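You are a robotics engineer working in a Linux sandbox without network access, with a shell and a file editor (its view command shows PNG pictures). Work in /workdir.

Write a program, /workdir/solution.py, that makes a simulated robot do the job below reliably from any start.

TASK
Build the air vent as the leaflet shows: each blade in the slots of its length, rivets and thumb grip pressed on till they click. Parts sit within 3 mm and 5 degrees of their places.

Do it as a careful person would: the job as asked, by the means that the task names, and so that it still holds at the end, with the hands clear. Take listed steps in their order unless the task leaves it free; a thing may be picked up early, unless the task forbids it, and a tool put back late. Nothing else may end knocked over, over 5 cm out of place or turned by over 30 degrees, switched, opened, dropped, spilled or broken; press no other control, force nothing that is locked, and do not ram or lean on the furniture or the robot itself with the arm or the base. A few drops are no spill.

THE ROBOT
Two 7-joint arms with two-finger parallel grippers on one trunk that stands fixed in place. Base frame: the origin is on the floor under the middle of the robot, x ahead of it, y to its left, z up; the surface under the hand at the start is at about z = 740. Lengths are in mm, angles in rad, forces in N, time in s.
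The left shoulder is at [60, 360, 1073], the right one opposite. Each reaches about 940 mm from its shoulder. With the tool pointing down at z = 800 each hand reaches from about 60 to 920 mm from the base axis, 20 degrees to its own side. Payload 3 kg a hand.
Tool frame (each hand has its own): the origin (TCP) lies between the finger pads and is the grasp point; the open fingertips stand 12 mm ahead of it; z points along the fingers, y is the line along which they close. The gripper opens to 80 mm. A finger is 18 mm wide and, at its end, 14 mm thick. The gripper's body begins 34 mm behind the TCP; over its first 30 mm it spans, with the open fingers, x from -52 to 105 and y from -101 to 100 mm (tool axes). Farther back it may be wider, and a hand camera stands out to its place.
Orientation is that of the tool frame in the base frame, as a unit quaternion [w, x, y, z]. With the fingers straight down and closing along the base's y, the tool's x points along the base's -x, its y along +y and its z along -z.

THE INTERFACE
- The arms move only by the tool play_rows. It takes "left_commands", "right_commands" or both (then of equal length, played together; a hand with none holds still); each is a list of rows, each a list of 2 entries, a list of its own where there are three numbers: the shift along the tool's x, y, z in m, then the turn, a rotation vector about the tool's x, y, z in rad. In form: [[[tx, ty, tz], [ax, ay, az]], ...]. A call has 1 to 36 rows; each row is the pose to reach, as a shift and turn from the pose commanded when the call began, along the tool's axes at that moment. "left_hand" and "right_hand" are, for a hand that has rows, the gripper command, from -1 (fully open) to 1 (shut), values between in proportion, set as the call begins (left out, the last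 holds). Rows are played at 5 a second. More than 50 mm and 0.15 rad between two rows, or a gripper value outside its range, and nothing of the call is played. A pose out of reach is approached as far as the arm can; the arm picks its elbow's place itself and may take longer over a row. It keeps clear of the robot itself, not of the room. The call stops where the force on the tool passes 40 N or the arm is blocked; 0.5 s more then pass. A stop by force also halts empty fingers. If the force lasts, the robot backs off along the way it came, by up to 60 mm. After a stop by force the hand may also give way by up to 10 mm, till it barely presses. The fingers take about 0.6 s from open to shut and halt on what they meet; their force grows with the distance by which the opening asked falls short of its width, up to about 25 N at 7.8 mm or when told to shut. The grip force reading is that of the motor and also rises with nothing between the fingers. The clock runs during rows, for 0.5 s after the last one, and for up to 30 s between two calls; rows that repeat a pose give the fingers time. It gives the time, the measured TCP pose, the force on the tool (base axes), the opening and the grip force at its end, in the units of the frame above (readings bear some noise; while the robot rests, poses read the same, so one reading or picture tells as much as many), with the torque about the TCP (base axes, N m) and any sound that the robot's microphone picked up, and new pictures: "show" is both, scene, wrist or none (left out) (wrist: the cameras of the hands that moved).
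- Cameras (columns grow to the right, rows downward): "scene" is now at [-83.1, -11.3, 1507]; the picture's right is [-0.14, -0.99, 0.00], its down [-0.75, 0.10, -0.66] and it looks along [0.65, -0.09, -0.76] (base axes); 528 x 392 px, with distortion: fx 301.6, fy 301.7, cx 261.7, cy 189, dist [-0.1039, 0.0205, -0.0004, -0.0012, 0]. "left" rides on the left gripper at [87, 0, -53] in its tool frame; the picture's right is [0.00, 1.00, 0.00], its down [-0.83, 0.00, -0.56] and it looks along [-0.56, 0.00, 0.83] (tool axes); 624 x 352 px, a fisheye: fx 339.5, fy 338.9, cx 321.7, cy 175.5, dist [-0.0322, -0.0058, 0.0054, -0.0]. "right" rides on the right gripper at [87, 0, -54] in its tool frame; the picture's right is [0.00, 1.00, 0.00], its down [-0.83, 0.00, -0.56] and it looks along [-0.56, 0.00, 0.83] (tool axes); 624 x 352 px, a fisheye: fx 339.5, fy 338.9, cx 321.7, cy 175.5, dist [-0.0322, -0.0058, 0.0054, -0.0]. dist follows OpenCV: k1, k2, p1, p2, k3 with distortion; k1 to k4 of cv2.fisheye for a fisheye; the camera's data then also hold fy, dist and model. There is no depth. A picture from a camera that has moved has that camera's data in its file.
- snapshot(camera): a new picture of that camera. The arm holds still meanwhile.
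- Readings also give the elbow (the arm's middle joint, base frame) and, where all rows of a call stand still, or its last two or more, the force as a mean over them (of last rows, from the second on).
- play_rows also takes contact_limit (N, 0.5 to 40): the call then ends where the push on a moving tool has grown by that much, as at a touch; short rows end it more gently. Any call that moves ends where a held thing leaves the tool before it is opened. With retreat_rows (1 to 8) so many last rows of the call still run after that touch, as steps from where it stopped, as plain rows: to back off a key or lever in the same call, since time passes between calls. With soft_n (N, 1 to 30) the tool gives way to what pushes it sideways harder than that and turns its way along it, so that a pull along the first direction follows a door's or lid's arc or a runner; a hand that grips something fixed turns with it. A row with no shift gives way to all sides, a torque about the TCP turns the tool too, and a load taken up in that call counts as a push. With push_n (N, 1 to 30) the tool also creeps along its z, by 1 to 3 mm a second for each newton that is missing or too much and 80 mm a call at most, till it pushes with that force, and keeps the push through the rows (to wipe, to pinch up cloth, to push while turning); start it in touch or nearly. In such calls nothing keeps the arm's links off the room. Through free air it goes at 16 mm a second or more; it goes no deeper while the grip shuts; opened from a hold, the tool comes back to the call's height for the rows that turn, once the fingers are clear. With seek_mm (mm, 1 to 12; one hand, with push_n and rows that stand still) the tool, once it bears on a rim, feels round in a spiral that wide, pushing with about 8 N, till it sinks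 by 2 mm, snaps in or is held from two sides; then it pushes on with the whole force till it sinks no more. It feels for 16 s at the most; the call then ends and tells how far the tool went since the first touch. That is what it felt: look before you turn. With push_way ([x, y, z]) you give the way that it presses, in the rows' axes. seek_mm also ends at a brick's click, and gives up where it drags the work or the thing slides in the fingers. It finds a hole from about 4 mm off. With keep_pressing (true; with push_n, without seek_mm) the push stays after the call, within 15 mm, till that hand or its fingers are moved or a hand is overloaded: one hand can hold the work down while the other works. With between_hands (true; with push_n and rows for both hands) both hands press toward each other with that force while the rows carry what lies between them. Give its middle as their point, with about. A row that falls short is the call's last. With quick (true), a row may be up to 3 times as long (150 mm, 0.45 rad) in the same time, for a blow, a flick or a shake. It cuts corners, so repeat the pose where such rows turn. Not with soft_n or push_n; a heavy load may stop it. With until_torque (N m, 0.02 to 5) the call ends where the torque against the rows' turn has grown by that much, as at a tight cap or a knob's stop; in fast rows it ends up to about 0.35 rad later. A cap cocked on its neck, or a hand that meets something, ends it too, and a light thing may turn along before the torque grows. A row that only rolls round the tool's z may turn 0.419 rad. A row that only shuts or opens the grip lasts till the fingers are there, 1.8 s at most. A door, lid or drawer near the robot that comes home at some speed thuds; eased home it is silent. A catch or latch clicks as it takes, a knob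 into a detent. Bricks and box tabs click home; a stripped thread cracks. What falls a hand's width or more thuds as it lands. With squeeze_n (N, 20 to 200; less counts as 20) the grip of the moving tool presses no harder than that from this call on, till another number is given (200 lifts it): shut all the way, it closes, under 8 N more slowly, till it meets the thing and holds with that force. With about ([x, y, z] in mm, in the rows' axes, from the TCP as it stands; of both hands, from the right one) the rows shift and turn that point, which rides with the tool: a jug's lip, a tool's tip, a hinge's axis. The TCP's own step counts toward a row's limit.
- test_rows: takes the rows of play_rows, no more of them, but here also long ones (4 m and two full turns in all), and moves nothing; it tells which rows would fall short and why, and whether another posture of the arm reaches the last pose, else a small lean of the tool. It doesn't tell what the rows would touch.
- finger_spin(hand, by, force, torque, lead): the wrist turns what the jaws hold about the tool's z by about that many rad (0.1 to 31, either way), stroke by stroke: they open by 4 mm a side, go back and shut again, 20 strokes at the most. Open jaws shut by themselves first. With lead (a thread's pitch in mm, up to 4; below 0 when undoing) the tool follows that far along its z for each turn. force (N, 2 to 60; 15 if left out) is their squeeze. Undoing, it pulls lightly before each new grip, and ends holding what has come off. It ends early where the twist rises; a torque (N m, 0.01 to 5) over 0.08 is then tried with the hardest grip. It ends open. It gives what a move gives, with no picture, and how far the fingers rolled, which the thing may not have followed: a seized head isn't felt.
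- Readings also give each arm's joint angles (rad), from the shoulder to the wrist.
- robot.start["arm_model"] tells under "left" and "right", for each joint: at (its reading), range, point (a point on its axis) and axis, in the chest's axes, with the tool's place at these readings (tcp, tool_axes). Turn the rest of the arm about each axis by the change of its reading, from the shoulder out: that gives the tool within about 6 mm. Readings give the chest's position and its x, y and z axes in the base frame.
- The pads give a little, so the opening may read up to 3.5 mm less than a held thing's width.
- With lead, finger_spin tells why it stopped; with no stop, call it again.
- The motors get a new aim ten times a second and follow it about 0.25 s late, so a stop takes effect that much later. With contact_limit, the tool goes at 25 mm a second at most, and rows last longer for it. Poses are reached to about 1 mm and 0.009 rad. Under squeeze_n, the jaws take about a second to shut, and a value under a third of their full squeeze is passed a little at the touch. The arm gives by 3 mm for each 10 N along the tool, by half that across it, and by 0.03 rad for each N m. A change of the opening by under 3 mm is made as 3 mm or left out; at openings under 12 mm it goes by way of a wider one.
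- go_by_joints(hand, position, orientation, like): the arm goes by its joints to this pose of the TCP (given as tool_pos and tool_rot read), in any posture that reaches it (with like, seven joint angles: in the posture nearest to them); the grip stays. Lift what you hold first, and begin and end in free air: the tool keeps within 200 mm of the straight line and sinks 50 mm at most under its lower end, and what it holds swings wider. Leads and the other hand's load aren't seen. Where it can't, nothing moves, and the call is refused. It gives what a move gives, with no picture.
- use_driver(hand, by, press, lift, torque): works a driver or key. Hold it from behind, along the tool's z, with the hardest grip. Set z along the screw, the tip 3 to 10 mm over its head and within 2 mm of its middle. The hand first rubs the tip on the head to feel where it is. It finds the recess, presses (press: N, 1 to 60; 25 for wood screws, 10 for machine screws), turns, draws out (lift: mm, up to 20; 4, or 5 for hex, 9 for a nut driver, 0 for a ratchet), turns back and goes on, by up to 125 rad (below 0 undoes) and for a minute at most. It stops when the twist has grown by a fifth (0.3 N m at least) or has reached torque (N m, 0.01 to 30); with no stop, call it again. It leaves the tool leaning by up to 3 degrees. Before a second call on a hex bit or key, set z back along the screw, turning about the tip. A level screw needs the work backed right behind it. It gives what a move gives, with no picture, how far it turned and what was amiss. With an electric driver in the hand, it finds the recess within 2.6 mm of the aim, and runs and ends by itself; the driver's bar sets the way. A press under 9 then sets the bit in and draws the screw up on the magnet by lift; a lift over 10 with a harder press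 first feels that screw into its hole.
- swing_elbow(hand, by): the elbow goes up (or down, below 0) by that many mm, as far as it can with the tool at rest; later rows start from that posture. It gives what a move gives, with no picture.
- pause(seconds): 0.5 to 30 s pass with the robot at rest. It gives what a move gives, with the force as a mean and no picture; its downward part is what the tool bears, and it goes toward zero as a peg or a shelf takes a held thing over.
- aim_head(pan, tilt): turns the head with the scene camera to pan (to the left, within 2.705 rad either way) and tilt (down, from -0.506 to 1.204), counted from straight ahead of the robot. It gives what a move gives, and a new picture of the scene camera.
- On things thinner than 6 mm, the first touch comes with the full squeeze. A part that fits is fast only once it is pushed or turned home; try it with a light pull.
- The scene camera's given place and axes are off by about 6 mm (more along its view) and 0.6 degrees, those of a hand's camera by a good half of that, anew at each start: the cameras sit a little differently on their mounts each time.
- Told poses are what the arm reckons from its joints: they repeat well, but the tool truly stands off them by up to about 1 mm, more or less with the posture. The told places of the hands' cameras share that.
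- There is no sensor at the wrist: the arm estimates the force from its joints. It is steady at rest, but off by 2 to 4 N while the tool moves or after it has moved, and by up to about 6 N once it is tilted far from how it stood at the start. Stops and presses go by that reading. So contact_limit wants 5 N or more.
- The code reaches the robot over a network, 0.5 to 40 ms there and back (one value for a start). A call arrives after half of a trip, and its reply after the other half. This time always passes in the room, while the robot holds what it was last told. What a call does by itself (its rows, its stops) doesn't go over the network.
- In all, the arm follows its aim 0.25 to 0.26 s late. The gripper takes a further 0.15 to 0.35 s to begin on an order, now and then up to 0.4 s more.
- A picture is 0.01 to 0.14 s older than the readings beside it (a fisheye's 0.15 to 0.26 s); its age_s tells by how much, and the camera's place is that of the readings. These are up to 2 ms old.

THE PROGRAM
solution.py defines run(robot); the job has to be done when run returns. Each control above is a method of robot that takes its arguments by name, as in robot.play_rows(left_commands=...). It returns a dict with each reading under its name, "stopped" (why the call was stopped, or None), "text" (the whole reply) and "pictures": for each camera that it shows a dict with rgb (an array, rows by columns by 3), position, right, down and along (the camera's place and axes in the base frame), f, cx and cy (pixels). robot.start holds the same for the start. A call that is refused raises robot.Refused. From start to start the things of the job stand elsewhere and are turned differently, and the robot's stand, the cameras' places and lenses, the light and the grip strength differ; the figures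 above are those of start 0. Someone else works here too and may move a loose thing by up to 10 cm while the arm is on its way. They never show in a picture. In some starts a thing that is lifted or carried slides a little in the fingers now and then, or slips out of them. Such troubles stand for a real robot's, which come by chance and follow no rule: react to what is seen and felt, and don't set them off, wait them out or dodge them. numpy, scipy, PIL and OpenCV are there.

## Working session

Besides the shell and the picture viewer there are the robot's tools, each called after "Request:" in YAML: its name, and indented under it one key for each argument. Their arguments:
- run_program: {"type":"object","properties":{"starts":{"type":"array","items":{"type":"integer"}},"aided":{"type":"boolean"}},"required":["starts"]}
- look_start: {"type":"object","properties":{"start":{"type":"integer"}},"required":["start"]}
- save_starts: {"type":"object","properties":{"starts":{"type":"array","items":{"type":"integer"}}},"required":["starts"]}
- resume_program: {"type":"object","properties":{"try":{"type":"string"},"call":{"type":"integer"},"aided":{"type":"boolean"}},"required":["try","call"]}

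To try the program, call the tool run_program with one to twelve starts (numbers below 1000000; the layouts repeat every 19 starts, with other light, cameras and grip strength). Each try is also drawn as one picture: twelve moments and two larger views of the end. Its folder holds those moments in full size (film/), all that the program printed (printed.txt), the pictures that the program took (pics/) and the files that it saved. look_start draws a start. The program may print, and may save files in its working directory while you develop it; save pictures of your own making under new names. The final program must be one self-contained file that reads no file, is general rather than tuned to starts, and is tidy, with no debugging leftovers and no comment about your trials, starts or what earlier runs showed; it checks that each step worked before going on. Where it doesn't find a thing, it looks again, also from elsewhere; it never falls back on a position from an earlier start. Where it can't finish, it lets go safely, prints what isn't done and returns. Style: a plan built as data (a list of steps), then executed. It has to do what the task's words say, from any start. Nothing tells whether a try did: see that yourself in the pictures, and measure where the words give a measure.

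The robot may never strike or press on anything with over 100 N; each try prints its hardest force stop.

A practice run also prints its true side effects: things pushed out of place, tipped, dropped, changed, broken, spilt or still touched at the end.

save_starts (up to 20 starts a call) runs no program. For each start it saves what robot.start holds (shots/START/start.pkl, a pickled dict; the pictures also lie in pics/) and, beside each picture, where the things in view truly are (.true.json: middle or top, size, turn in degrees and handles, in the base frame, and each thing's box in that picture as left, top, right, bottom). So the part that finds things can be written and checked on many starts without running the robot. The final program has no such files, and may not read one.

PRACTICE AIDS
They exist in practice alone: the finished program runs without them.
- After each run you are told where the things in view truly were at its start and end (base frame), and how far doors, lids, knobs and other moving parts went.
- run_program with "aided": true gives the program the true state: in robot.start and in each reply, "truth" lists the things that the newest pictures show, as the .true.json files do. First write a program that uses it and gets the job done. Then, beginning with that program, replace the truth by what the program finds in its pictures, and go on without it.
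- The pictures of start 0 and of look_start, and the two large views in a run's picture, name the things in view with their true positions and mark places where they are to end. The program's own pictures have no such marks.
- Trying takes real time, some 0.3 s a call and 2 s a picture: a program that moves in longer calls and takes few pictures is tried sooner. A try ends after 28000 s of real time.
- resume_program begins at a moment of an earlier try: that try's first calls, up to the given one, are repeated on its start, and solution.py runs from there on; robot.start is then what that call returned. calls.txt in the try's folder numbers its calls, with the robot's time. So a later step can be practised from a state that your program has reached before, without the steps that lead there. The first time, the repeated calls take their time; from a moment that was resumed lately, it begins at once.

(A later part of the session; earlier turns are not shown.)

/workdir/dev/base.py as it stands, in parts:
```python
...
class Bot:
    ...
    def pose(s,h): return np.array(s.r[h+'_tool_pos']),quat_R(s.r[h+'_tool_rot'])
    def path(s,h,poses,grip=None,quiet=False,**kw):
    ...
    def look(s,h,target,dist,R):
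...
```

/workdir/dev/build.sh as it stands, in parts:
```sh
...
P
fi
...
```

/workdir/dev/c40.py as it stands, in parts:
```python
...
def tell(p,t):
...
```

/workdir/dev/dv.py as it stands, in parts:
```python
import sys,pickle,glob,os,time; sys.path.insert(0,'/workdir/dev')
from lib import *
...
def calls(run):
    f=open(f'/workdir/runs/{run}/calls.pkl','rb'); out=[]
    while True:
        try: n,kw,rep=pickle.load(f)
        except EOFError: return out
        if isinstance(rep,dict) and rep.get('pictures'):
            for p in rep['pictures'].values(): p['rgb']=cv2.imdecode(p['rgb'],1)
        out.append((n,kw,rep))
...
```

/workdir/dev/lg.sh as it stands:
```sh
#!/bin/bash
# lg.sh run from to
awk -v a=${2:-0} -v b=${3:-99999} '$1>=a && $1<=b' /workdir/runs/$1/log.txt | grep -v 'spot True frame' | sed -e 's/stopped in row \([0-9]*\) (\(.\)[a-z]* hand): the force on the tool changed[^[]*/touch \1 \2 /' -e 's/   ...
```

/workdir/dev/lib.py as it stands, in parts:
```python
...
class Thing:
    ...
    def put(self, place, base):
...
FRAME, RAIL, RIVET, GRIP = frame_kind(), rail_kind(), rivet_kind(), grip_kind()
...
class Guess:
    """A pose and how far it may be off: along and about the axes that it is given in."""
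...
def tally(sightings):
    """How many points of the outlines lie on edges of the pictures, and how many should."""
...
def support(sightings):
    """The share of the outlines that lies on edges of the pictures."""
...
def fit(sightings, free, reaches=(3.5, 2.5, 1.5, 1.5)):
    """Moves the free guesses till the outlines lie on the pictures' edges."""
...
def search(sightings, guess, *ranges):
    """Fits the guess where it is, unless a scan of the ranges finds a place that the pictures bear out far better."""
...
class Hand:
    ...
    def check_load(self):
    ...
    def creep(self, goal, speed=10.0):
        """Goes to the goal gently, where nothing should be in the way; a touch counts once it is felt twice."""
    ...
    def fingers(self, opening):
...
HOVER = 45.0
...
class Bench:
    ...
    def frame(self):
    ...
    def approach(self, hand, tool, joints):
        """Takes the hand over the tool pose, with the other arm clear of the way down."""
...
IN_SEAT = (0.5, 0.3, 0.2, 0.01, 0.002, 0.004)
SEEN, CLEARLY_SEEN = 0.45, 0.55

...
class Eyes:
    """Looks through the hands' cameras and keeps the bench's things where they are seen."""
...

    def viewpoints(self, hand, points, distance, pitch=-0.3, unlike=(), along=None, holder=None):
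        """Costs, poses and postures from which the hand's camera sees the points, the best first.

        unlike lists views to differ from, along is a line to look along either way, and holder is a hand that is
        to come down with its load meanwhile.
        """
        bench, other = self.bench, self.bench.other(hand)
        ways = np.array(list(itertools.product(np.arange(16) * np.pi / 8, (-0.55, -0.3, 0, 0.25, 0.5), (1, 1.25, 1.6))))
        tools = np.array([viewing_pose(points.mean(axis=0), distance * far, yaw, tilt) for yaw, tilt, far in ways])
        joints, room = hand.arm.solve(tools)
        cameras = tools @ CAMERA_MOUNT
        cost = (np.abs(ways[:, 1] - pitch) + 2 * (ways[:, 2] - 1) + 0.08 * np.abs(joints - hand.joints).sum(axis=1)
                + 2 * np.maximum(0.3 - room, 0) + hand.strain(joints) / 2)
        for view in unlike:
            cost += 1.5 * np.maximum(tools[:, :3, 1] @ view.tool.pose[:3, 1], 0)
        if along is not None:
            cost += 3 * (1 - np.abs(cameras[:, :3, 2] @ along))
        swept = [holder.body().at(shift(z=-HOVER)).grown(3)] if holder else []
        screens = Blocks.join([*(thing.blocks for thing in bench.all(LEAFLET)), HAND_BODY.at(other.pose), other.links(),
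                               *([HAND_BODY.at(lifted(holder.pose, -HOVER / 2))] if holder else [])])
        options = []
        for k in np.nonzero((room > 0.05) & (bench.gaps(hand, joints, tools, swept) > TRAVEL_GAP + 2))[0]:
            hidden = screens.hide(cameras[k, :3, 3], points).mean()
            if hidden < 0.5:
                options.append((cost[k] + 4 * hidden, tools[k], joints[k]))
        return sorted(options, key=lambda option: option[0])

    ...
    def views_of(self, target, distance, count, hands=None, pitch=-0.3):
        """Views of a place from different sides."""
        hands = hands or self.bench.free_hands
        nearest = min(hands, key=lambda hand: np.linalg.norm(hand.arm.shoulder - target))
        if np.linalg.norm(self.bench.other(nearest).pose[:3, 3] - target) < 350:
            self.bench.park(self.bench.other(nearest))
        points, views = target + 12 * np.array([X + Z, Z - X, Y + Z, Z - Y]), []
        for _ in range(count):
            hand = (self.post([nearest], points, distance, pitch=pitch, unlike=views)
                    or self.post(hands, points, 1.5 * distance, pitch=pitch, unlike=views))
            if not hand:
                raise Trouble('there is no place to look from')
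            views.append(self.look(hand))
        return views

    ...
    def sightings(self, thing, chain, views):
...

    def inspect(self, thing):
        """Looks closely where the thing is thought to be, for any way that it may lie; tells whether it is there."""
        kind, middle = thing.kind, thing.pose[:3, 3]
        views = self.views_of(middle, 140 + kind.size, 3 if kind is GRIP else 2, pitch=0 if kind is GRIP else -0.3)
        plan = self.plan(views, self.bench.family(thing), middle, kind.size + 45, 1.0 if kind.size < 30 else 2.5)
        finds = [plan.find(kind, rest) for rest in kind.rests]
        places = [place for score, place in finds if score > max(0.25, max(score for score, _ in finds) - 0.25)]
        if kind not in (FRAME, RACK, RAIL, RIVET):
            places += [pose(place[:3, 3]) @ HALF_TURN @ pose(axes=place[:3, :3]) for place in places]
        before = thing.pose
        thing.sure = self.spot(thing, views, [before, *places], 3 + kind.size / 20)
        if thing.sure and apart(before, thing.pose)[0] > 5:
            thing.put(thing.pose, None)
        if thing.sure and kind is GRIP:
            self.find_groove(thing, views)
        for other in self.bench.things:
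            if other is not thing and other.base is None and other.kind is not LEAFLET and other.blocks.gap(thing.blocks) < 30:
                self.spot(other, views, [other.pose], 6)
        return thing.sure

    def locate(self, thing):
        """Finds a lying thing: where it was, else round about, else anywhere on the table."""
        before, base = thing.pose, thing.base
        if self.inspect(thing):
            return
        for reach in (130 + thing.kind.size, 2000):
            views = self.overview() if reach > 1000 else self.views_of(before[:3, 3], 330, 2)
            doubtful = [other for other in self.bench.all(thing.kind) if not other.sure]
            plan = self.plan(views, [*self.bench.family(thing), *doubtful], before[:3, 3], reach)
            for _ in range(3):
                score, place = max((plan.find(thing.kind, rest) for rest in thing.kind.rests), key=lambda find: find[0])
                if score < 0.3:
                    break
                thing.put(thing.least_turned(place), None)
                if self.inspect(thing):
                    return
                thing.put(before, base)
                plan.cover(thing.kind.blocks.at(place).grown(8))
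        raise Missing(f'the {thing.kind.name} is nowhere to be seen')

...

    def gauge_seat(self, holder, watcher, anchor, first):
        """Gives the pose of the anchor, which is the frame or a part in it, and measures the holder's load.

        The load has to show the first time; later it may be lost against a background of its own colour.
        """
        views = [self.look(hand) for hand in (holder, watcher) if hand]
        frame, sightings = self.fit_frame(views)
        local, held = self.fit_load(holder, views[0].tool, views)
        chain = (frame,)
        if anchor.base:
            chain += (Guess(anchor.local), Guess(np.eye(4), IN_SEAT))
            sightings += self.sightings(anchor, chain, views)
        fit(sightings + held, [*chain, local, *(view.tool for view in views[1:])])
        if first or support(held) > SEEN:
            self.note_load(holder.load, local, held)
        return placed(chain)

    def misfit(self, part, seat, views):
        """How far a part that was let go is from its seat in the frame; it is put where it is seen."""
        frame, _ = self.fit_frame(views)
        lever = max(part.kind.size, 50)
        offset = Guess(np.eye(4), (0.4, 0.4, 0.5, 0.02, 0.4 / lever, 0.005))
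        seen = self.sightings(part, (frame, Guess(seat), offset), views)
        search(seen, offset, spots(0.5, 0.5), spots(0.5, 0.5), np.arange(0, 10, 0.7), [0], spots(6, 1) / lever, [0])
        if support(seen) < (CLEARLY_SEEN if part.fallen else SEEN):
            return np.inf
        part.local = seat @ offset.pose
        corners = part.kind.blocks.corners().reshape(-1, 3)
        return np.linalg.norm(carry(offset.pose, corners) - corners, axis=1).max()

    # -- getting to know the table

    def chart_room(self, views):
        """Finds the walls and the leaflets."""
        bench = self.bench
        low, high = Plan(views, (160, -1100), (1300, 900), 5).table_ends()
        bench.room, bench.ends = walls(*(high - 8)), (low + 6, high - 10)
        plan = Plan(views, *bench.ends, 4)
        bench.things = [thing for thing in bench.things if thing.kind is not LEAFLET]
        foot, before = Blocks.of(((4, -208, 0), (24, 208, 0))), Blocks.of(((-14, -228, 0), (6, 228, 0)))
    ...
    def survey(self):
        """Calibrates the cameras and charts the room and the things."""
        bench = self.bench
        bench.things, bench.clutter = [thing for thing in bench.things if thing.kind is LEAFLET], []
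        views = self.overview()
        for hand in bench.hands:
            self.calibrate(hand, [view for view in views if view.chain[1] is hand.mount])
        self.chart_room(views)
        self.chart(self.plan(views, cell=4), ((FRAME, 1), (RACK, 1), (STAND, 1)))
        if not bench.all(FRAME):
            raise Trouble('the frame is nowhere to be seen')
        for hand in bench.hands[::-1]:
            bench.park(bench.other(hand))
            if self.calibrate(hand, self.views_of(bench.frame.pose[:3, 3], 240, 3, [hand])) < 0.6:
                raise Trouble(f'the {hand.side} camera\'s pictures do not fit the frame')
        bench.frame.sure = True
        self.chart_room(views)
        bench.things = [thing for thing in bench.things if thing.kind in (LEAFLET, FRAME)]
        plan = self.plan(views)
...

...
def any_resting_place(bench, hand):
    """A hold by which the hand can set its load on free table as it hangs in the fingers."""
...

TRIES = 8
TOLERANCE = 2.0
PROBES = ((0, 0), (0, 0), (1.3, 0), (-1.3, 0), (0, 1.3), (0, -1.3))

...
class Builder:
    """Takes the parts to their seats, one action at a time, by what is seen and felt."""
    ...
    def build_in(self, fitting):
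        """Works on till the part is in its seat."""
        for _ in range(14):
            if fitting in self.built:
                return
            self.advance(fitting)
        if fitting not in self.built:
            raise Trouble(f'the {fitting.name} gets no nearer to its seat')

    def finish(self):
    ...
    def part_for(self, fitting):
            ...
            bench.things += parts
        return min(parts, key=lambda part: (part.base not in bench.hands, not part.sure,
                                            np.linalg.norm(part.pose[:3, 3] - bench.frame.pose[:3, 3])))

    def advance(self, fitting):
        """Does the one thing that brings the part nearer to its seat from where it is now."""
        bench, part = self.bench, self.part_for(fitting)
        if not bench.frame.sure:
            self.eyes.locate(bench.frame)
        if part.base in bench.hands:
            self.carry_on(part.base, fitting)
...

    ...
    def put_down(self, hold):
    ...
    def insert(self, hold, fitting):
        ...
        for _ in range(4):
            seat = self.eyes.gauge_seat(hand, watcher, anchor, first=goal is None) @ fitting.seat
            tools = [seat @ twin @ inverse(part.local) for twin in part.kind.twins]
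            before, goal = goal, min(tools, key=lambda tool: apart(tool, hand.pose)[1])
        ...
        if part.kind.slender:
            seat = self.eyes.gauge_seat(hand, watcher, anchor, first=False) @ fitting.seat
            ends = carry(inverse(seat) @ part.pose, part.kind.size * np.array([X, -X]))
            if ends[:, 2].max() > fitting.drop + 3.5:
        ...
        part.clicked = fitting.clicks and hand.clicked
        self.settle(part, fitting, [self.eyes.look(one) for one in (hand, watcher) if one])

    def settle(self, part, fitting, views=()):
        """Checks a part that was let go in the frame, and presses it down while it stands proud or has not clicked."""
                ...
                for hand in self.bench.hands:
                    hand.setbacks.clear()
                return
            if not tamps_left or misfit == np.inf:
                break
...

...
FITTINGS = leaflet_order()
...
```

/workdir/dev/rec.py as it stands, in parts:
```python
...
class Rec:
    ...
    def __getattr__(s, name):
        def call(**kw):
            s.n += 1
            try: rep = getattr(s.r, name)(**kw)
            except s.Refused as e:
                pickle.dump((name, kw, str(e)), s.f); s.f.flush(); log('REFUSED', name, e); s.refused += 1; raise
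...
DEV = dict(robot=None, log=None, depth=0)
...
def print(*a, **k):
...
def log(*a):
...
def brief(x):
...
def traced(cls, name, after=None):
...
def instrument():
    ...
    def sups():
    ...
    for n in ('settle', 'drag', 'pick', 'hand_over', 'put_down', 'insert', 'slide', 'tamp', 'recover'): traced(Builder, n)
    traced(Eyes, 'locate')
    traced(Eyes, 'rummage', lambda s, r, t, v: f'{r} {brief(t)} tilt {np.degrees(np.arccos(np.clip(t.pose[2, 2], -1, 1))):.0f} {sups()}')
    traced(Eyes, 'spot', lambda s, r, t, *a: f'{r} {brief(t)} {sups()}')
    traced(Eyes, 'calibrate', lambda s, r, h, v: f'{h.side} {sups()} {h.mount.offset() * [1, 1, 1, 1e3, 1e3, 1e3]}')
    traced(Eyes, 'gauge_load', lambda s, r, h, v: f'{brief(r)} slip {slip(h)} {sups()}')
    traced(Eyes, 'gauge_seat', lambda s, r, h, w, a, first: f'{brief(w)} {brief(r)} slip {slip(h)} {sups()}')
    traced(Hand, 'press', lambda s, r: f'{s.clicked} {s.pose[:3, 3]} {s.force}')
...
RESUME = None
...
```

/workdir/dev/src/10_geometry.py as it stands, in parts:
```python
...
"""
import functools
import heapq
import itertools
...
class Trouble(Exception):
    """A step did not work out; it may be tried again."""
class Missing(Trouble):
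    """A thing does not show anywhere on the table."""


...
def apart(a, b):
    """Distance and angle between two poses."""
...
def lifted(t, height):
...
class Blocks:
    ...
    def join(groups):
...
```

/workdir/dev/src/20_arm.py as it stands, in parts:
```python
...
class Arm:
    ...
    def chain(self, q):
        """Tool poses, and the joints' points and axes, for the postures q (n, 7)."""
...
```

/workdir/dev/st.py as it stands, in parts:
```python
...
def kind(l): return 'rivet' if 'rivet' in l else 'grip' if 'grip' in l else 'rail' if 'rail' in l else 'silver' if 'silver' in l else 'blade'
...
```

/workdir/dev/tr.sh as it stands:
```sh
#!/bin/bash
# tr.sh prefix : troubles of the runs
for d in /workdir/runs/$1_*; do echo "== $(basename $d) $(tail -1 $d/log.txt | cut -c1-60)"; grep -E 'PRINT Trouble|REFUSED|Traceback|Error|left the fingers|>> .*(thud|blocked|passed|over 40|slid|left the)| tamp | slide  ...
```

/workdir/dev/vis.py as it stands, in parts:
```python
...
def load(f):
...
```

```bash
cd /workdir && dev/lg.sh 024_start131 485 522 220; echo; dev/lg.sh 024_start131 296 350 200; echo; dev/lg.sh 024_start130 300 420 170
```

```text
490 insert right cost 0.1 w13 (480.4,-189.4,778.6 -108.0) tilt 0.00 rivet at the wide end of the first keeper rail
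499 gauge_seat left (554.8,-173.7,758.0 -167.9) slip [ -0.6 -0.1 -0.5 0.4 -36.5 0. ] 0.94/111
505 gauge_seat left (555.1,-173.8,758.0 -167.9) slip [ -0.5 -0. -0.5 -0. -50.1 -0. ] 0.80/106 0.80/106
507 >> play_rows touch 31 r [[-1.6, -1.2, 0.6], [-2.2, 0.1, -0.3]]
510 >> play_rows heard: snap | stopped in row 3 (right hand): the force on the tool passed its limit at 40 N (the readings are from after the [[-0.5, -0.7, 0.1], [-2.1, 0.0, -0.2]]
511 press True [ 482. -190. 775.4] [-2.8 0.3 1.1]
511 lower [-0.1 -0.8 0.9 9.7 -9.2 1.2] force [-2.8 0.3 1.1] width 11.9
519 settle rivet@(482.2,-189.8,766.3 72.0) rivet at the wide end of the first keeper rail 
519 misfit 1.35 [ -0. -0.1 1.2 2.5 -19.8 -0. ] 0.88/78
519 PRINT Done: put in the rivet at the wide end of the first keeper rail.
519 locate rivet@(453.5,-261.5,746.5 105.0)

299 gauge_seat left (551.4,-95.1,753.5 90.2) slip [-0.6 -0.1 -0.7 -0.7 -3.9 -1.9] 0.66/350
305 gauge_seat left (551.3,-95.2,753.8 90.2) slip [ 0.4 -0.1 -0.9 -0.2 6.8 -2.2] 0.61/304 0.61/304
307 >> play_rows touch 18 r [[-0.7, 0.0, 0.8], [-1.1, -1.3, 0.9]]
308 >> play_rows touch 11 r [[-0.7, 0.0, 0.8], [-1.2, -1.9, -1.0]]
312 lower [ -0.4 -3.9 0.7 1.1 17. -15.9] force [-1.1 -1. 0.5] width 2.7
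316 gauge_seat left (555.0,-92.9,753.7 90.7) slip [-0.2 -0. 0.3 -0. -1.1 0.3] 0.61/206 0.61/206
316 TROUBLE in insert the 137 has not gone in at both ends
316 PRINT Trouble: the 137 has not gone in at both ends.
316 recover
319 put_down right cost 0.8 w4 (409.9,341.3,760.5 -90.0) tilt 0.01
323 >> play_rows touch 19 r [[-1.3, 0.5, 0.5], [-1.4, -0.2, -0.2]]
328 locate 137@(410.0,350.0,750.0 90.0)
337 spot True 137@(408.9,344.1,750.0 89.9) 0.76/508 0.33/498 0.76/508 0.33/495 0.76/508
337 pick left cost 0.7 w4 (408.9,344.6,765.1 89.9) tilt 0.00 137@(408.9,344.1,750.0 89.9)
340 spot True 137@(409.4,343.8,750.0 89.7) 0.79/205
345 insert left cost 0.1 w4 (614.9,-91.4,768.1 90.8) tilt 0.00 137

300 settle 137@(648.0,-38.8,751.8 -103.0) black 137 
300 misfit 1.36 [ -0. -0.4 -0.7 -46.2 0.9 -4. ] 0.62/412
300 PRINT Done: put in the 137.
300 locate keeper rail@(551.0,-194.0,744.5 4.3)
307 spot True keeper rail@(551.1,-192.2,744.5 4.5) 0.81/558 0.81/558 0.37/558
307 pick right cost 0.2 w16 (551.1,-192.2,757.1 -175.5) tilt 0.00 keeper rail@(551.1,-192.2,744.5 4.5)
310 spot False keeper rail@(551.1,-192.2,744.5 4.5) 0.08/216
310 TROUBLE in pick the keeper rail is not where it was
310 PRINT Trouble: the keeper rail is not where it was.
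310 recover
312 locate keeper rail@(551.1,-192.2,744.5 4.5)
318 spot True keeper rail@(596.9,-213.8,744.5 5.0) 0.15/558 0.50/476 0.44/457
318 pick right cost 0.2 w16 (596.9,-213.8,757.1 5.0) tilt 0.00 keeper rail@(596.9,-213.8,744.5 5.0)
321 spot True keeper rail@(597.2,-213.5,744.5 4.8) 0.59/209
326 insert right cost 0.1 w16 (570.0,-104.0,775.8 -1.8) tilt 0.00 first keeper rail
332 gauge_seat left (588.3,-25.9,753.3 77.0) slip [-0.1 -0. -0.1 -0.3 0.8 -1.9] 0.51/405
338 gauge_seat left (588.3,-25.6,753.6 77.0) slip [-0.1 -0. -0.1 0.1 -2.4 -1.4] 0.63/280 0.63/280
340 >> play_rows touch 12 r [[-0.2, 0.7, 1.3], [0.8, -0.5, 1.4]]
341 >> play_rows touch 9 r [[-0.2, 0.8, 1.3], [-0.4, -1.2, 1.4]]
341 lower [ 0.4 0.1 -5.4 4.2 5.3 -0.7] force [-0.4 -1.2 1.4] width 14.8
345 gauge_seat left (588.3,-25.6,753.5 77.0) slip [ 0.7 -0.1 -0.5 -0.4 27.4 0.5] 0.51/267 0.51/267
345 TROUBLE in insert the first keeper rail has not gone in at both ends
345 PRINT Trouble: the first keeper rail has not gone in at both ends.
345 recover
348 insert right cost 1.6 w16 (570.4,-104.4,775.4 178.3) tilt 0.03 first keeper rail
356 gauge_seat left (588.3,-25.0,753.6 77.0) slip [ 0.6 -0.1 -0.5 -0. 20.5 0.8] 0.47/366
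362 gauge_seat left (588.4,-25.5,753.5 77.0) slip [ 0.6 -0.1 -0.5 -0. 20.5 0.8] 0.44/317
364 >> play_rows touch 14 r [[1.4, -0.7, 0.2], [1.1, -1.1, 0.7]]
365 >> play_rows touch 7 r [[1.5, -0.8, 0.3], [0.7, -0.6, 1.6]]
367 lower [-0.3 0.4 -5.7 1.8 0.9 -2.4] force [ 0.9 -0.4 1.7] width 14.8
371 gauge_seat left (588.5,-25.4,753.7 77.0) slip [ 0.4 0.2 0.1 -0.1 11.9 4.7] 0.52/279 0.52/279
379 settle keeper rail@(570.6,-103.8,763.0 -1.8) first keeper rail 
379 misfit inf [ -0.2 -0.5 4.5 15.9 0.8 3141.1] 0.42/508
379 TROUBLE in settle the first keeper rail is not in its seat
379 PRINT Trouble: the first keeper rail is not in its seat.
379 recover
394 misfit inf [-0. 0. 0. 0. 0. -0.] 0.47/1095
394 rummage True keeper rail@(525.4,-102.7,763.3 -1.7) tilt 7 0.83/1106 0.82/1121 0.83/1120 0.83/1110 0.34/989 0.34/989
394 pick left cost 0.2 w16 (523.9,-102.6,775.8 -1.7) tilt 0.12 keeper rail@(525.4,-102.7,763.3 -1.7)
398 spot True keeper rail@(525.4,-102.2,763.3 -1.8) 0.82/238
403 insert left cost 0.1 w16 (570.3,-104.5,775.8 -1.7) tilt 0.00 first keeper rail
409 gauge_seat right (588.6,-26.5,753.6 76.9) slip [-0.8 -0. 0. -0.9 0.7 2.7] 0.75/422
415 gauge_seat right (588.5,-25.2,753.4 77.0) slip [-0.8 -0. 0. -0.4 -0.2 2.6] 0.87/296 0.87/296
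417 >> play_rows touch 16 l [[0.0, 1.0, 3.3], [-0.5, -1.8, 1.3]]
417 lower [ 0.1 -0.2 -3.6 -3.7 4.8 -2.8] force [0. 1. 3.3] width 14.8
```

```bash
cd /workdir && cat > dev/c44.py <<'E'
import sys,glob,re
import numpy as np
out={}
for d in sorted(f for p in sys.argv[1:] for f in glob.glob(f'/workdir/runs/{p}_*')):
    cur=None
    for l in open(d+'/log.txt'):
        w=l.split()
        if len(w)<2: continue
        if w[1]=='insert':
            m=re.search(r'(\d+) mm blade',l); cur=m and dict(n=int(m.group(1)),touch=0,side=w[2][0]); 
        elif cur and w[1]=='gauge_seat': cur['g']=int(w[0])
        elif cur and w[1]=='>>': cur['touch']+=1
        elif cur and (w[1]=='lower' or w[1:4]==['TROUBLE','in','lower']):
            out.setdefault(cur['n'],[]).append(f"{d.split('start')[1]}{cur['side']}:{int(w[0])-cur['g']-1}"); cur=None
for k in sorted(out): print(k,' '.join(out[k]))
E
python3 dev/c44.py 024; dev/lg.sh 024_start122 270 302 200;  dev/lg.sh 024_start123 92 122 200; dev/lg.sh 024_start120 272 312 200
```

```text
137 115l:1 120l:1 121l:2 122l:1 122l:1 123l:1 124l:1 126l:1 127l:6 128l:1 130l:1 131r:6 131l:1 132l:1
145 115l:1 120r:1 121l:1 122l:6 123l:1 124l:1 126l:1 127r:1 128l:2 130l:1 131r:1 132l:1
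153 115l:1 120r:1 121l:1 122l:1 123l:1 124l:1 126l:1 127l:1 128l:2 130l:1 131l:1 132l:1
161 115l:2 120l:1 121l:1 122l:1 123l:1 124l:1 126l:1 127l:2 128l:1 130l:1 131l:6 132l:4
169 115l:4 120l:1 121l:2 122l:4 123l:1 124r:1 126l:2 127r:1 128l:1 130r:1 131r:6 132l:1
177 115l:1 120l:1 121l:6 122l:1 123l:6 123l:1 124l:1 126l:1 127r:1 128l:1 130l:2 131l:1 132l:4
185 115l:2 120l:1 121l:2 122l:2 123l:1 124l:4 126l:6 127r:1 128l:1 130l:6 131l:1 132l:1
272 spot True 137@(669.1,228.5,758.0 89.1) 0.71/184
277 insert left cost 0.1 w4 (553.6,-45.0,768.1 83.7) tilt 0.00 137
283 gauge_seat right (612.6,-51.8,754.0 -96.4) slip [ 0. 0. -0.6 1.2 -0.8 3.8] 0.68/315
289 gauge_seat right (612.7,-52.1,754.3 -96.4) slip [-0.3 0.1 1.1 -2.2 7. 1.7] 0.71/295 0.71/295
294 gauge_seat right (612.5,-51.9,754.3 -96.4) slip [-0.4 0.1 2.1 1.7 6.1 2.2] 0.76/304 0.76/304
296 >> play_rows touch 32 l [[0.0, 1.2, 1.4], [-0.4, 0.2, -1.3]]
296 lower [-0.2 0.3 -0.8 4.5 0.3 1.3] force [0. 1.2 1.4] width 2.3
300 gauge_seat right (612.7,-52.3,754.4 -96.4) slip [-0.1 -0.2 -0.9 3.3 -5.1 1.4] 0.53/254 0.53/254
300 TROUBLE in insert the 137 has not gone in at both ends
300 PRINT Trouble: the 137 has not gone in at both ends.
300 recover
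93 insert left cost 0.1 w4 (532.6,-28.6,768.1 151.6) tilt 0.00 177
100 gauge_seat right (569.4,-3.1,753.5 151.5) slip [ 0.3 -0. 1. 2.5 5. 0.5] 0.57/455
106 gauge_seat right (569.2,-3.1,753.8 151.5) slip [-0.4 -0.1 1.4 3.2 11.4 -0.7] 0.69/381 0.69/381
111 gauge_seat right (569.2,-3.2,753.6 151.6) slip [ 0.2 -0. 1.2 3.3 9.8 0. ] 0.59/390 0.59/390
113 >> play_rows touch 26 l [[-3.8, 1.2, 0.0], [0.1, 0.2, -1.0]]
114 >> play_rows touch 6 l [[-3.1, 1.0, -1.1], [0.2, 0.3, -1.0]]
118 TROUBLE in lower the 177 met something 4 mm above its seat
118 PRINT Trouble: the 177 met something 4 mm above its seat.
118 recover
121 insert left cost 0.1 w4 (568.2,-48.2,769.1 -28.4) tilt 0.01 177
273 spot True 145@(512.0,229.9,758.0 69.1) 0.70/213
278 insert right cost 0.1 w4 (526.0,-74.8,768.1 -176.9) tilt 0.00 145
284 gauge_seat left (528.7,-35.6,754.2 3.2) slip [ 0.1 -0.1 0. -0.5 -5.8 -1.6] 0.63/358
290 gauge_seat left (528.7,-35.5,754.3 3.2) slip [-0.1 -0.1 -0.3 -0.4 -0.9 -2.1] 0.71/349 0.71/349
292 >> play_rows touch 32 r [[-0.4, -0.6, 0.6], [0.1, -1.4, 2.1]]
292 lower [-0. 0.1 -1. 2.4 -0.3 -1.7] force [ 0.1 -1.4 2.1] width 2.5
296 gauge_seat left (528.9,-35.3,754.1 3.3) slip [ 0.5 -0.1 0. 0.3 6.9 -3.5] 0.82/196 0.82/196
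304 settle 145@(530.4,-75.4,753.1 3.4) black 145 
304 misfit 2.15 [ -0.6 -0.6 1.5 -60.7 -0.3 -0.3] 0.76/409
304 tamp 145@(529.7,-74.4,753.5 3.3) black 145
309 >> play_rows touch 21 r [[0.5, -0.4, 0.8], [-1.7, -0.1, 2.6]]
```

```bash
cd /workdir && cat > /tmp/p4.py <<'E'
import sys; sys.path.insert(0,'/workdir/dev'); from ed import *
sub('''import functools
''','''import contextlib
import functools
''')
sub('''    """A thing does not show anywhere on the table."""''','''    """A thing cannot be seen."""''')
sub("raise Trouble('there is no place to look from')","raise Missing('there is no place to look from')")
sub('''                if self.inspect(thing):
                    return
                thing.put(before, base)
''','''                with contextlib.suppress(Missing):
                    if self.inspect(thing):
                        return
                thing.put(before, base)
''')
sub('''    def inspect(self, thing):
''','''    def inspect(self, thing, first=True):
''')
sub('''            thing.put(thing.pose, None)
        if thing.sure and kind is GRIP:
''','''            thing.put(thing.pose, None)
        if thing.sure and first and apart(before, thing.pose)[0] > 25:
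            thing.sure = False
            return self.inspect(thing, first=False)
        if thing.sure and kind is GRIP:
''')
sub('''    def gauge_seat(self, holder, watcher, anchor, first):
        """Gives the pose of the anchor, which is the frame or a part in it, and measures the holder's load.

        The load has to show the first time; later it may be lost against a background of its own colour.
        """
        views = [self.look(hand) for hand in (holder, watcher) if hand]
''','''    def gauge_seat(self, holder, views, anchor, first):
        """Gives the pose of the anchor, which is the frame or a part in it, and measures the holder's load.

        The holder's own view comes first. The load has to show the first time; later it may be lost against a
        background of its own colour.
        """
''')
sub('''    def viewpoints(self, hand''','''    def look_with(self, *hands):
        return [self.look(hand) for hand in hands if hand]

    def viewpoints(self, hand''')
sub('''        if support(seen) < (CLEARLY_SEEN if part.fallen else SEEN):
''','''        if support(seen) < (CLEARLY_SEEN if part.fallen and part.kind.colour == 'pale' else SEEN):
''')
sub('''    # -- getting to know the table
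''','''    def has_left(self, part, views):
        """Whether the views show that a part is no longer where it was set into the frame."""
        offset = Guess(np.eye(4), IN_SEAT)
        seen = self.sightings(part, (Guess(part.pose), offset), views)
        fit(seen, [offset], (2.5, 1.5))
        return tally(seen)[1] > 200 and support(seen) < (CLEARLY_SEEN if part.kind is RAIL else BARELY_SEEN)

    # -- getting to know the table
''')
sub('SEEN, CLEARLY_SEEN = 0.45, 0.55','BARELY_SEEN, SEEN, CLEARLY_SEEN = 0.36, 0.45, 0.55')
sub('''        """Works on till the part is in its seat."""
        for _ in range(14):
            if fitting in self.built:
                return
            self.advance(fitting)
        if fitting not in self.built:
            raise Trouble(f'the {fitting.name} gets no nearer to its seat')
''','''        """Works on till the part is in its seat; earlier ones that have left theirs come first."""
        self.built.setdefault(fitting, None)
        for _ in range(ACTIONS):
            wanting = [earlier for earlier, part in self.built.items() if not part]
            if not wanting:
                return
            self.advance(wanting[0])
        raise Trouble(f'the {fitting.name} gets no nearer to its seat')
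''')
sub('''TRIES = 8
''','''TRIES = 8
ACTIONS = 20
''')
sub('''(part.base not in bench.hands, not part.sure,
''','''(not part.fallen, part.base not in bench.hands, not part.sure,
''')
sub('''        if not bench.frame.sure:
            self.eyes.locate(bench.frame)
        if part.base''','''        for hand in bench.hands:
            if hand.load not in (None, part):
                self.put_down(any_resting_place(bench, hand))
        if not bench.frame.sure:
            self.eyes.locate(bench.frame)
        if part.base''')
sub('''            seat = self.eyes.gauge_seat(hand, watcher, anchor, first=goal is None) @ fitting.seat
''','''            views = self.eyes.look_with(hand, watcher)
            seat = self.eyes.gauge_seat(hand, views, anchor, first=goal is None) @ fitting.seat
            self.check_built(views)
''')
sub('''            seat = self.eyes.gauge_seat(hand, watcher, anchor, first=False) @ fitting.seat
''','''            seat = self.eyes.gauge_seat(hand, self.eyes.look_with(hand, watcher), anchor, first=False) @ fitting.seat
''')
sub('''        self.settle(part, fitting, [self.eyes.look(one) for one in (hand, watcher) if one])
''','''        self.settle(part, fitting, self.eyes.look_with(hand, watcher))

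    def check_built(self, views):
        """Checks that the blades and rails, which do not click, are still in their seats."""
        for fitting, part in self.built.items():
            if part and not fitting.clicks and self.eyes.has_left(part, views):
                part.put(part.pose, None)
                part.sure, part.fallen, self.built[fitting] = False, True, None
                raise Trouble(f'the {fitting.name} has left its seat')
''')
sub('''                    hand.setbacks.clear()
                return
''','''                    hand.setbacks.clear()
                return self.check_built(views)
''')
sub('''lambda s, r, h, w, a, first: f'{brief(w)} {brief(r)}''','''lambda s, r, h, w, a, first: f'{len(w)} {brief(r)}''')
sub('''    traced(Eyes, 'locate')
''','''    traced(Eyes, 'locate')
    traced(Builder, 'check_built', lambda s, r, v: sups())
''')
sub('''            s.n += 1
''','''            s.n += 1
            if s.f.tell() > 30e6: s.f = open(f'calls.pkl.{s.n:04d}', 'wb')
''')
s=open('/workdir/dev/dv.py').read()
s=s.replace("f=open(f'/workdir/runs/{run}/calls.pkl','rb'); out=[]","import io; f=io.BytesIO(b''.join(open(g,'rb').read() for g in sorted(glob.glob(f'/workdir/runs/{run}/calls.pkl*')))); out=[]")
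open('/workdir/dev/dv.py','w').write(s)
E
python3 /tmp/p4.py; sed -i "s/grep -v 'spot True frame'/grep -v -E 'spot True frame| check_built [0-9]| check_built \$'/" dev/lg.sh; grep -n "355 " runs/024_start128/states.txt | cut -c1-30; dev/build.sh dev/e0.py 024_start128 355
```

```text
20:355 354 [[606.4,103.5,899.9
2464 solution.pyresume at call 354
```

Request:
resume_program:
  try: "024_start128"
  call: 354

```text
start 128: the program ran to its end; ended at 1400 s after 404 calls; force stops 0; side effects: none; picture: runs/026_start128/film.png
truly, at the start (base frame, mm): vent frame middle [638.0, -21.0, 750.0], turned 6.0 degrees; black vent blade middle [722.0, 251.0, 758.0], turned -55.0 degrees; black vent blade middle [658.0, 207.0, 758.0], turned -55.0 degrees; black vent blade middle [765.0, 280.0, 758.0], turned -55.0 degrees; silver vent blade middle [701.0, 236.0, 760.0], turned -55.0 degrees; black vent blade middle [637.0, 192.0, 758.0], turned -55.0 degrees; black vent blade middle [744.0, 266.0, 758.0], turned -55.0 degrees; black vent blade middle [680.0, 221.0, 758.0], turned -55.0 degrees; keeper rail middle [616.0, -163.0, 744.0], turned -94.0 degrees; keeper rail middle [841.0, -389.0, 744.0], turned 77.0 degrees; push rivet middle [622.0, -254.0, 746.0], turned 94.0 degrees; push rivet middle [528.0, -274.0, 746.0], turned -120.0 degrees; push rivet middle [627.0, -382.0, 746.0], turned 46.0 degrees; push rivet middle [694.0, -267.0, 746.0], turned 32.0 degrees; red thumb grip middle [739.0, -172.0, 746.0], turned -83.0 degrees; blade rack middle [701.0, 236.0, 748.0], turned -55.0 degrees
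truly, at the end (base frame, mm): vent frame middle [638.0, -14.0, 750.0], turned 6.0 degrees; black vent blade middle [645.0, -73.0, 752.0], turned -174.0 degrees; black vent blade middle [642.0, -54.0, 752.0], turned -174.0 degrees; black vent blade middle [640.0, -34.0, 752.0], turned -174.0 degrees; silver vent blade middle [639.0, -14.0, 754.0], turned -174.0 degrees; black vent blade middle [636.0, 6.0, 752.0], turned 6.0 degrees; black vent blade middle [634.0, 26.0, 752.0], turned 6.0 degrees; black vent blade middle [632.0, 46.0, 752.0], turned 6.0 degrees; keeper rail middle [558.0, -22.0, 759.0], turned 17.0 degrees; keeper rail middle [719.0, -6.0, 759.0], turned 175.0 degrees; push rivet middle [535.0, 50.0, 761.0], turned -81.0 degrees; push rivet middle [726.0, 70.0, 761.0], turned -74.0 degrees; push rivet middle [712.0, -81.0, 761.0], turned -88.0 degrees; push rivet middle [580.0, -94.0, 761.0], turned -96.0 degrees; red thumb grip middle [639.0, -14.0, 763.0], turned -174.0 degrees
```

```bash
cd /workdir && dev/tr.sh 026; awk '$1<390' runs/026_start128/log.txt | grep -v "spot True frame" | sed 's/  */ /g' | cut -c1-170 | tail -n +2; grep check_built runs/026_start128/log.txt | sed 's/  */ /g' | tail -22
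```

```text
== 026_start128 758  END real 1062 cpu 177 sim 1400.4
354 insert right cost 0.1 w16 (717.8,-6.2,775.9 -95.7) tilt 0.00 second keeper rail
362 gauge_seat 2 (637.0,-14.4,754.0 5.5) slip [-0. -0. -0.1 0.5 4.7 0.2] 0.71/310
362 check_built 0.68/537 0.92/451 0.78/516 0.71/518 0.84/474 0.65/449 0.71/343 0.86/478
368 gauge_seat 2 (637.0,-14.1,754.4 5.5) slip [0. 0. 0. 0.2 3.4 0.3] 0.68/295 0.68/295
368 check_built 0.62/501 0.95/380 0.95/363 0.69/389 0.86/408 0.64/396 0.65/354 0.79/315
370 lower [-0.3 0.1 -2.6 0.6 6.1 4.3] force [-0.5 -0.2 2.8] width 14.8
374 gauge_seat 2 (636.9,-14.4,754.5 5.5) slip [-0.1 0.1 0.1 0.8 2.7 0.2] 0.81/299 0.81/299
382 settle keeper rail@(717.5,-6.0,761.4 84.0) second keeper rail 
382 misfit 1.70 [ 0.3 0.4 -0.6 -30.1 -5.6 -5.6] 0.81/456
382 check_built 0.67/552 0.91/455 0.87/527 0.72/524 0.89/481 0.84/452 0.69/353 0.83/481 0.81/464
382 PRINT Done: put in the second keeper rail.
382 locate rivet@(621.0,-261.5,746.5 0.0)
388 spot True rivet@(622.2,-260.8,746.5 3.8) 0.84/175 0.85/175 0.46/183
388 pick right cost 4.2 w5.4 (621.2,-245.5,754.1 93.8) tilt 0.00 rivet@(622.2,-260.8,746.5 3.8)
429 check_built 0.65/594 0.81/447 0.75/386 0.76/339 0.72/233 0.72/367
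434 check_built 0.63/591 0.81/442 0.74/388 0.73/340 0.70/234 0.72/363
447 check_built 0.62/639 0.75/484 0.70/399 0.74/332 0.60/211 0.88/358
486 check_built 0.55/233 0.91/223 0.94/211 0.81/336 0.68/458 0.74/450 0.73/485 0.89/304 0.96/356
492 check_built 0.88/335 0.74/444 0.77/447 0.62/492 0.89/293
497 check_built 0.87/331 0.74/447 0.77/443 0.61/493 0.84/211 0.88/395
502 check_built 0.86/344 0.74/443 0.74/450 0.65/492 0.74/234 0.88/398
515 check_built 0.56/234 0.89/223 0.93/211 0.82/318 0.71/474 0.76/451 0.69/491 0.78/264 0.96/349
556 check_built 0.62/583 0.92/457 0.93/408 0.75/403 0.84/353 0.82/233 0.81/249 0.92/279
562 check_built 0.61/581 0.92/425 0.93/386 0.80/369 0.85/329 0.68/207 0.81/224 0.94/261
567 check_built 0.63/582 0.95/424 0.96/385 0.83/384 0.85/328 0.65/205 0.81/226 0.93/268
572 check_built 0.64/583 0.94/425 0.95/385 0.78/376 0.86/329 0.68/206 0.81/225 0.95/265
585 check_built 0.57/583 0.92/454 0.92/410 0.76/364 0.78/324 0.79/223 0.81/361
622 check_built 0.84/229 0.92/220 0.93/209 0.81/246 0.70/479 0.70/448 0.56/481 0.93/287 0.89/299
628 check_built 0.93/211 0.89/313 0.70/443 0.69/444 0.72/406 0.92/237 0.95/250
633 check_built 0.94/209 0.92/307 0.71/448 0.68/451 0.73/409 0.94/242 0.93/245
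646 check_built 0.93/229 0.93/220 0.94/210 0.86/241 0.74/460 0.68/446 0.59/485 0.93/328 0.79/317
727 check_built 0.72/677 0.82/526 0.80/398 0.67/382 0.71/374 0.68/443 0.59/439 0.85/307 0.72/316
733 check_built 0.65/652 0.79/481 0.85/296 0.77/264 0.68/280 0.69/318 0.64/363 0.69/269
738 check_built 0.66/676 0.82/496 0.79/376 0.72/320 0.72/297 0.63/336 0.60/359 0.84/205 0.62/300
743 check_built 0.65/667 0.83/490 0.78/357 0.77/320 0.78/289 0.70/331 0.61/362 0.83/207 0.67/289
756 check_built 0.71/673 0.76/533 0.75/415 0.69/338 0.73/359 0.64/432 0.62/422 0.82/252 0.71/436
```

```bash
cd /workdir && cat > /tmp/p5.py <<'E'
import sys; sys.path.insert(0,'/workdir/dev'); from ed import *
sub('''        """Checks that the blades and rails, which do not click, are still in their seats."""
        for fitting, part in self.built.items():
            if part and not fitting.clicks and self.eyes.has_left(part, views):
''','''        """Checks that the parts which no click has made fast are still in their seats."""
        fast = [one for fitting, part in self.built.items() if part and fitting.clicks for one in (fitting, fitting.on)]
        for fitting, part in self.built.items():
            if part and fitting not in fast and self.eyes.has_left(part, views):
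''')
E
python3 /tmp/p5.py; cat > dev/e9.py <<'E'


# ---- parts let fall on purpose, to practise the recovery
def let_fall(self, hold, share):
    hand = hold.hand; above = lifted(hold.tool, HOVER)
    if share >= 1:
        self.bench.approach(hand, hold.tool, hold.joints)
        hand.creep(lifted(hand.aim, -(share - 1) * 100))
    elif share > 0.05:
        joints = hand.joints + share * (hold.joints - hand.joints)
        tool = hand.arm.chain(joints[None])[0][0]
        self.bench.approach(hand, lifted(tool, max(0, above[2, 3] - tool[2, 3]) - HOVER), joints)
    hand.fingers(hand.grasp.width + 4); hand.fingers(0)
whole_run = plain_run
def plain_run(robot):
    rng = np.random.default_rng(int(abs(sum(robot.start['left_tool_pos']) * 10)))
    drops = {int(rng.integers(0, 4)): rng.uniform(0, 1.1), int(rng.integers(4, 7)): rng.uniform(0, 1.1), int(rng.integers(7, 9)): rng.uniform(0.6, 1.1),
             int(rng.integers(9, 14)): rng.uniform(0.85, 1.2)}
    if RESUME: drops = {}
    pretend = rng.random() < 0.5
    insert = Builder.insert
    def faulty(self, hold, fitting):
        share = drops.pop(FITTINGS.index(fitting), None)
        if share is None: return insert(self, hold, fitting)
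        log('PRINT Trouble: DROP', fitting.name, round(share, 2))
        let_fall(self, hold, share)
        if pretend and fitting.kind is RAIL:
            part, hold.hand.load = hold.hand.load, None
            part.base, part.local, self.built[fitting] = self.bench.frame, fitting.place, part
            return log('PRINT Trouble: PRETEND')
        hold.hand.check_load()
    Builder.insert = faulty
    rummage = Eyes.rummage
    def told(self, thing, views):
        r = rummage(self, thing, views); word = thing.kind.name.split()[-1]
        c = [t for t in DEV['robot'].last.get('truth') or [] if t['name'].endswith(word) and (word != 'blade' or abs(max(t['size']) - 2 * thing.kind.size) < 3.5)]
        if c: t = min(c, key=lambda t: np.linalg.norm(t['centre'] - thing.pose[:3, 3])); log('TRUTH', t['centre'], t['yaw'], t.get('tilt'))
        return r
    Eyes.rummage = told
    whole_run(robot)
E
dev/build.sh dev/e9.py
```

```text
2502 solution.py
```

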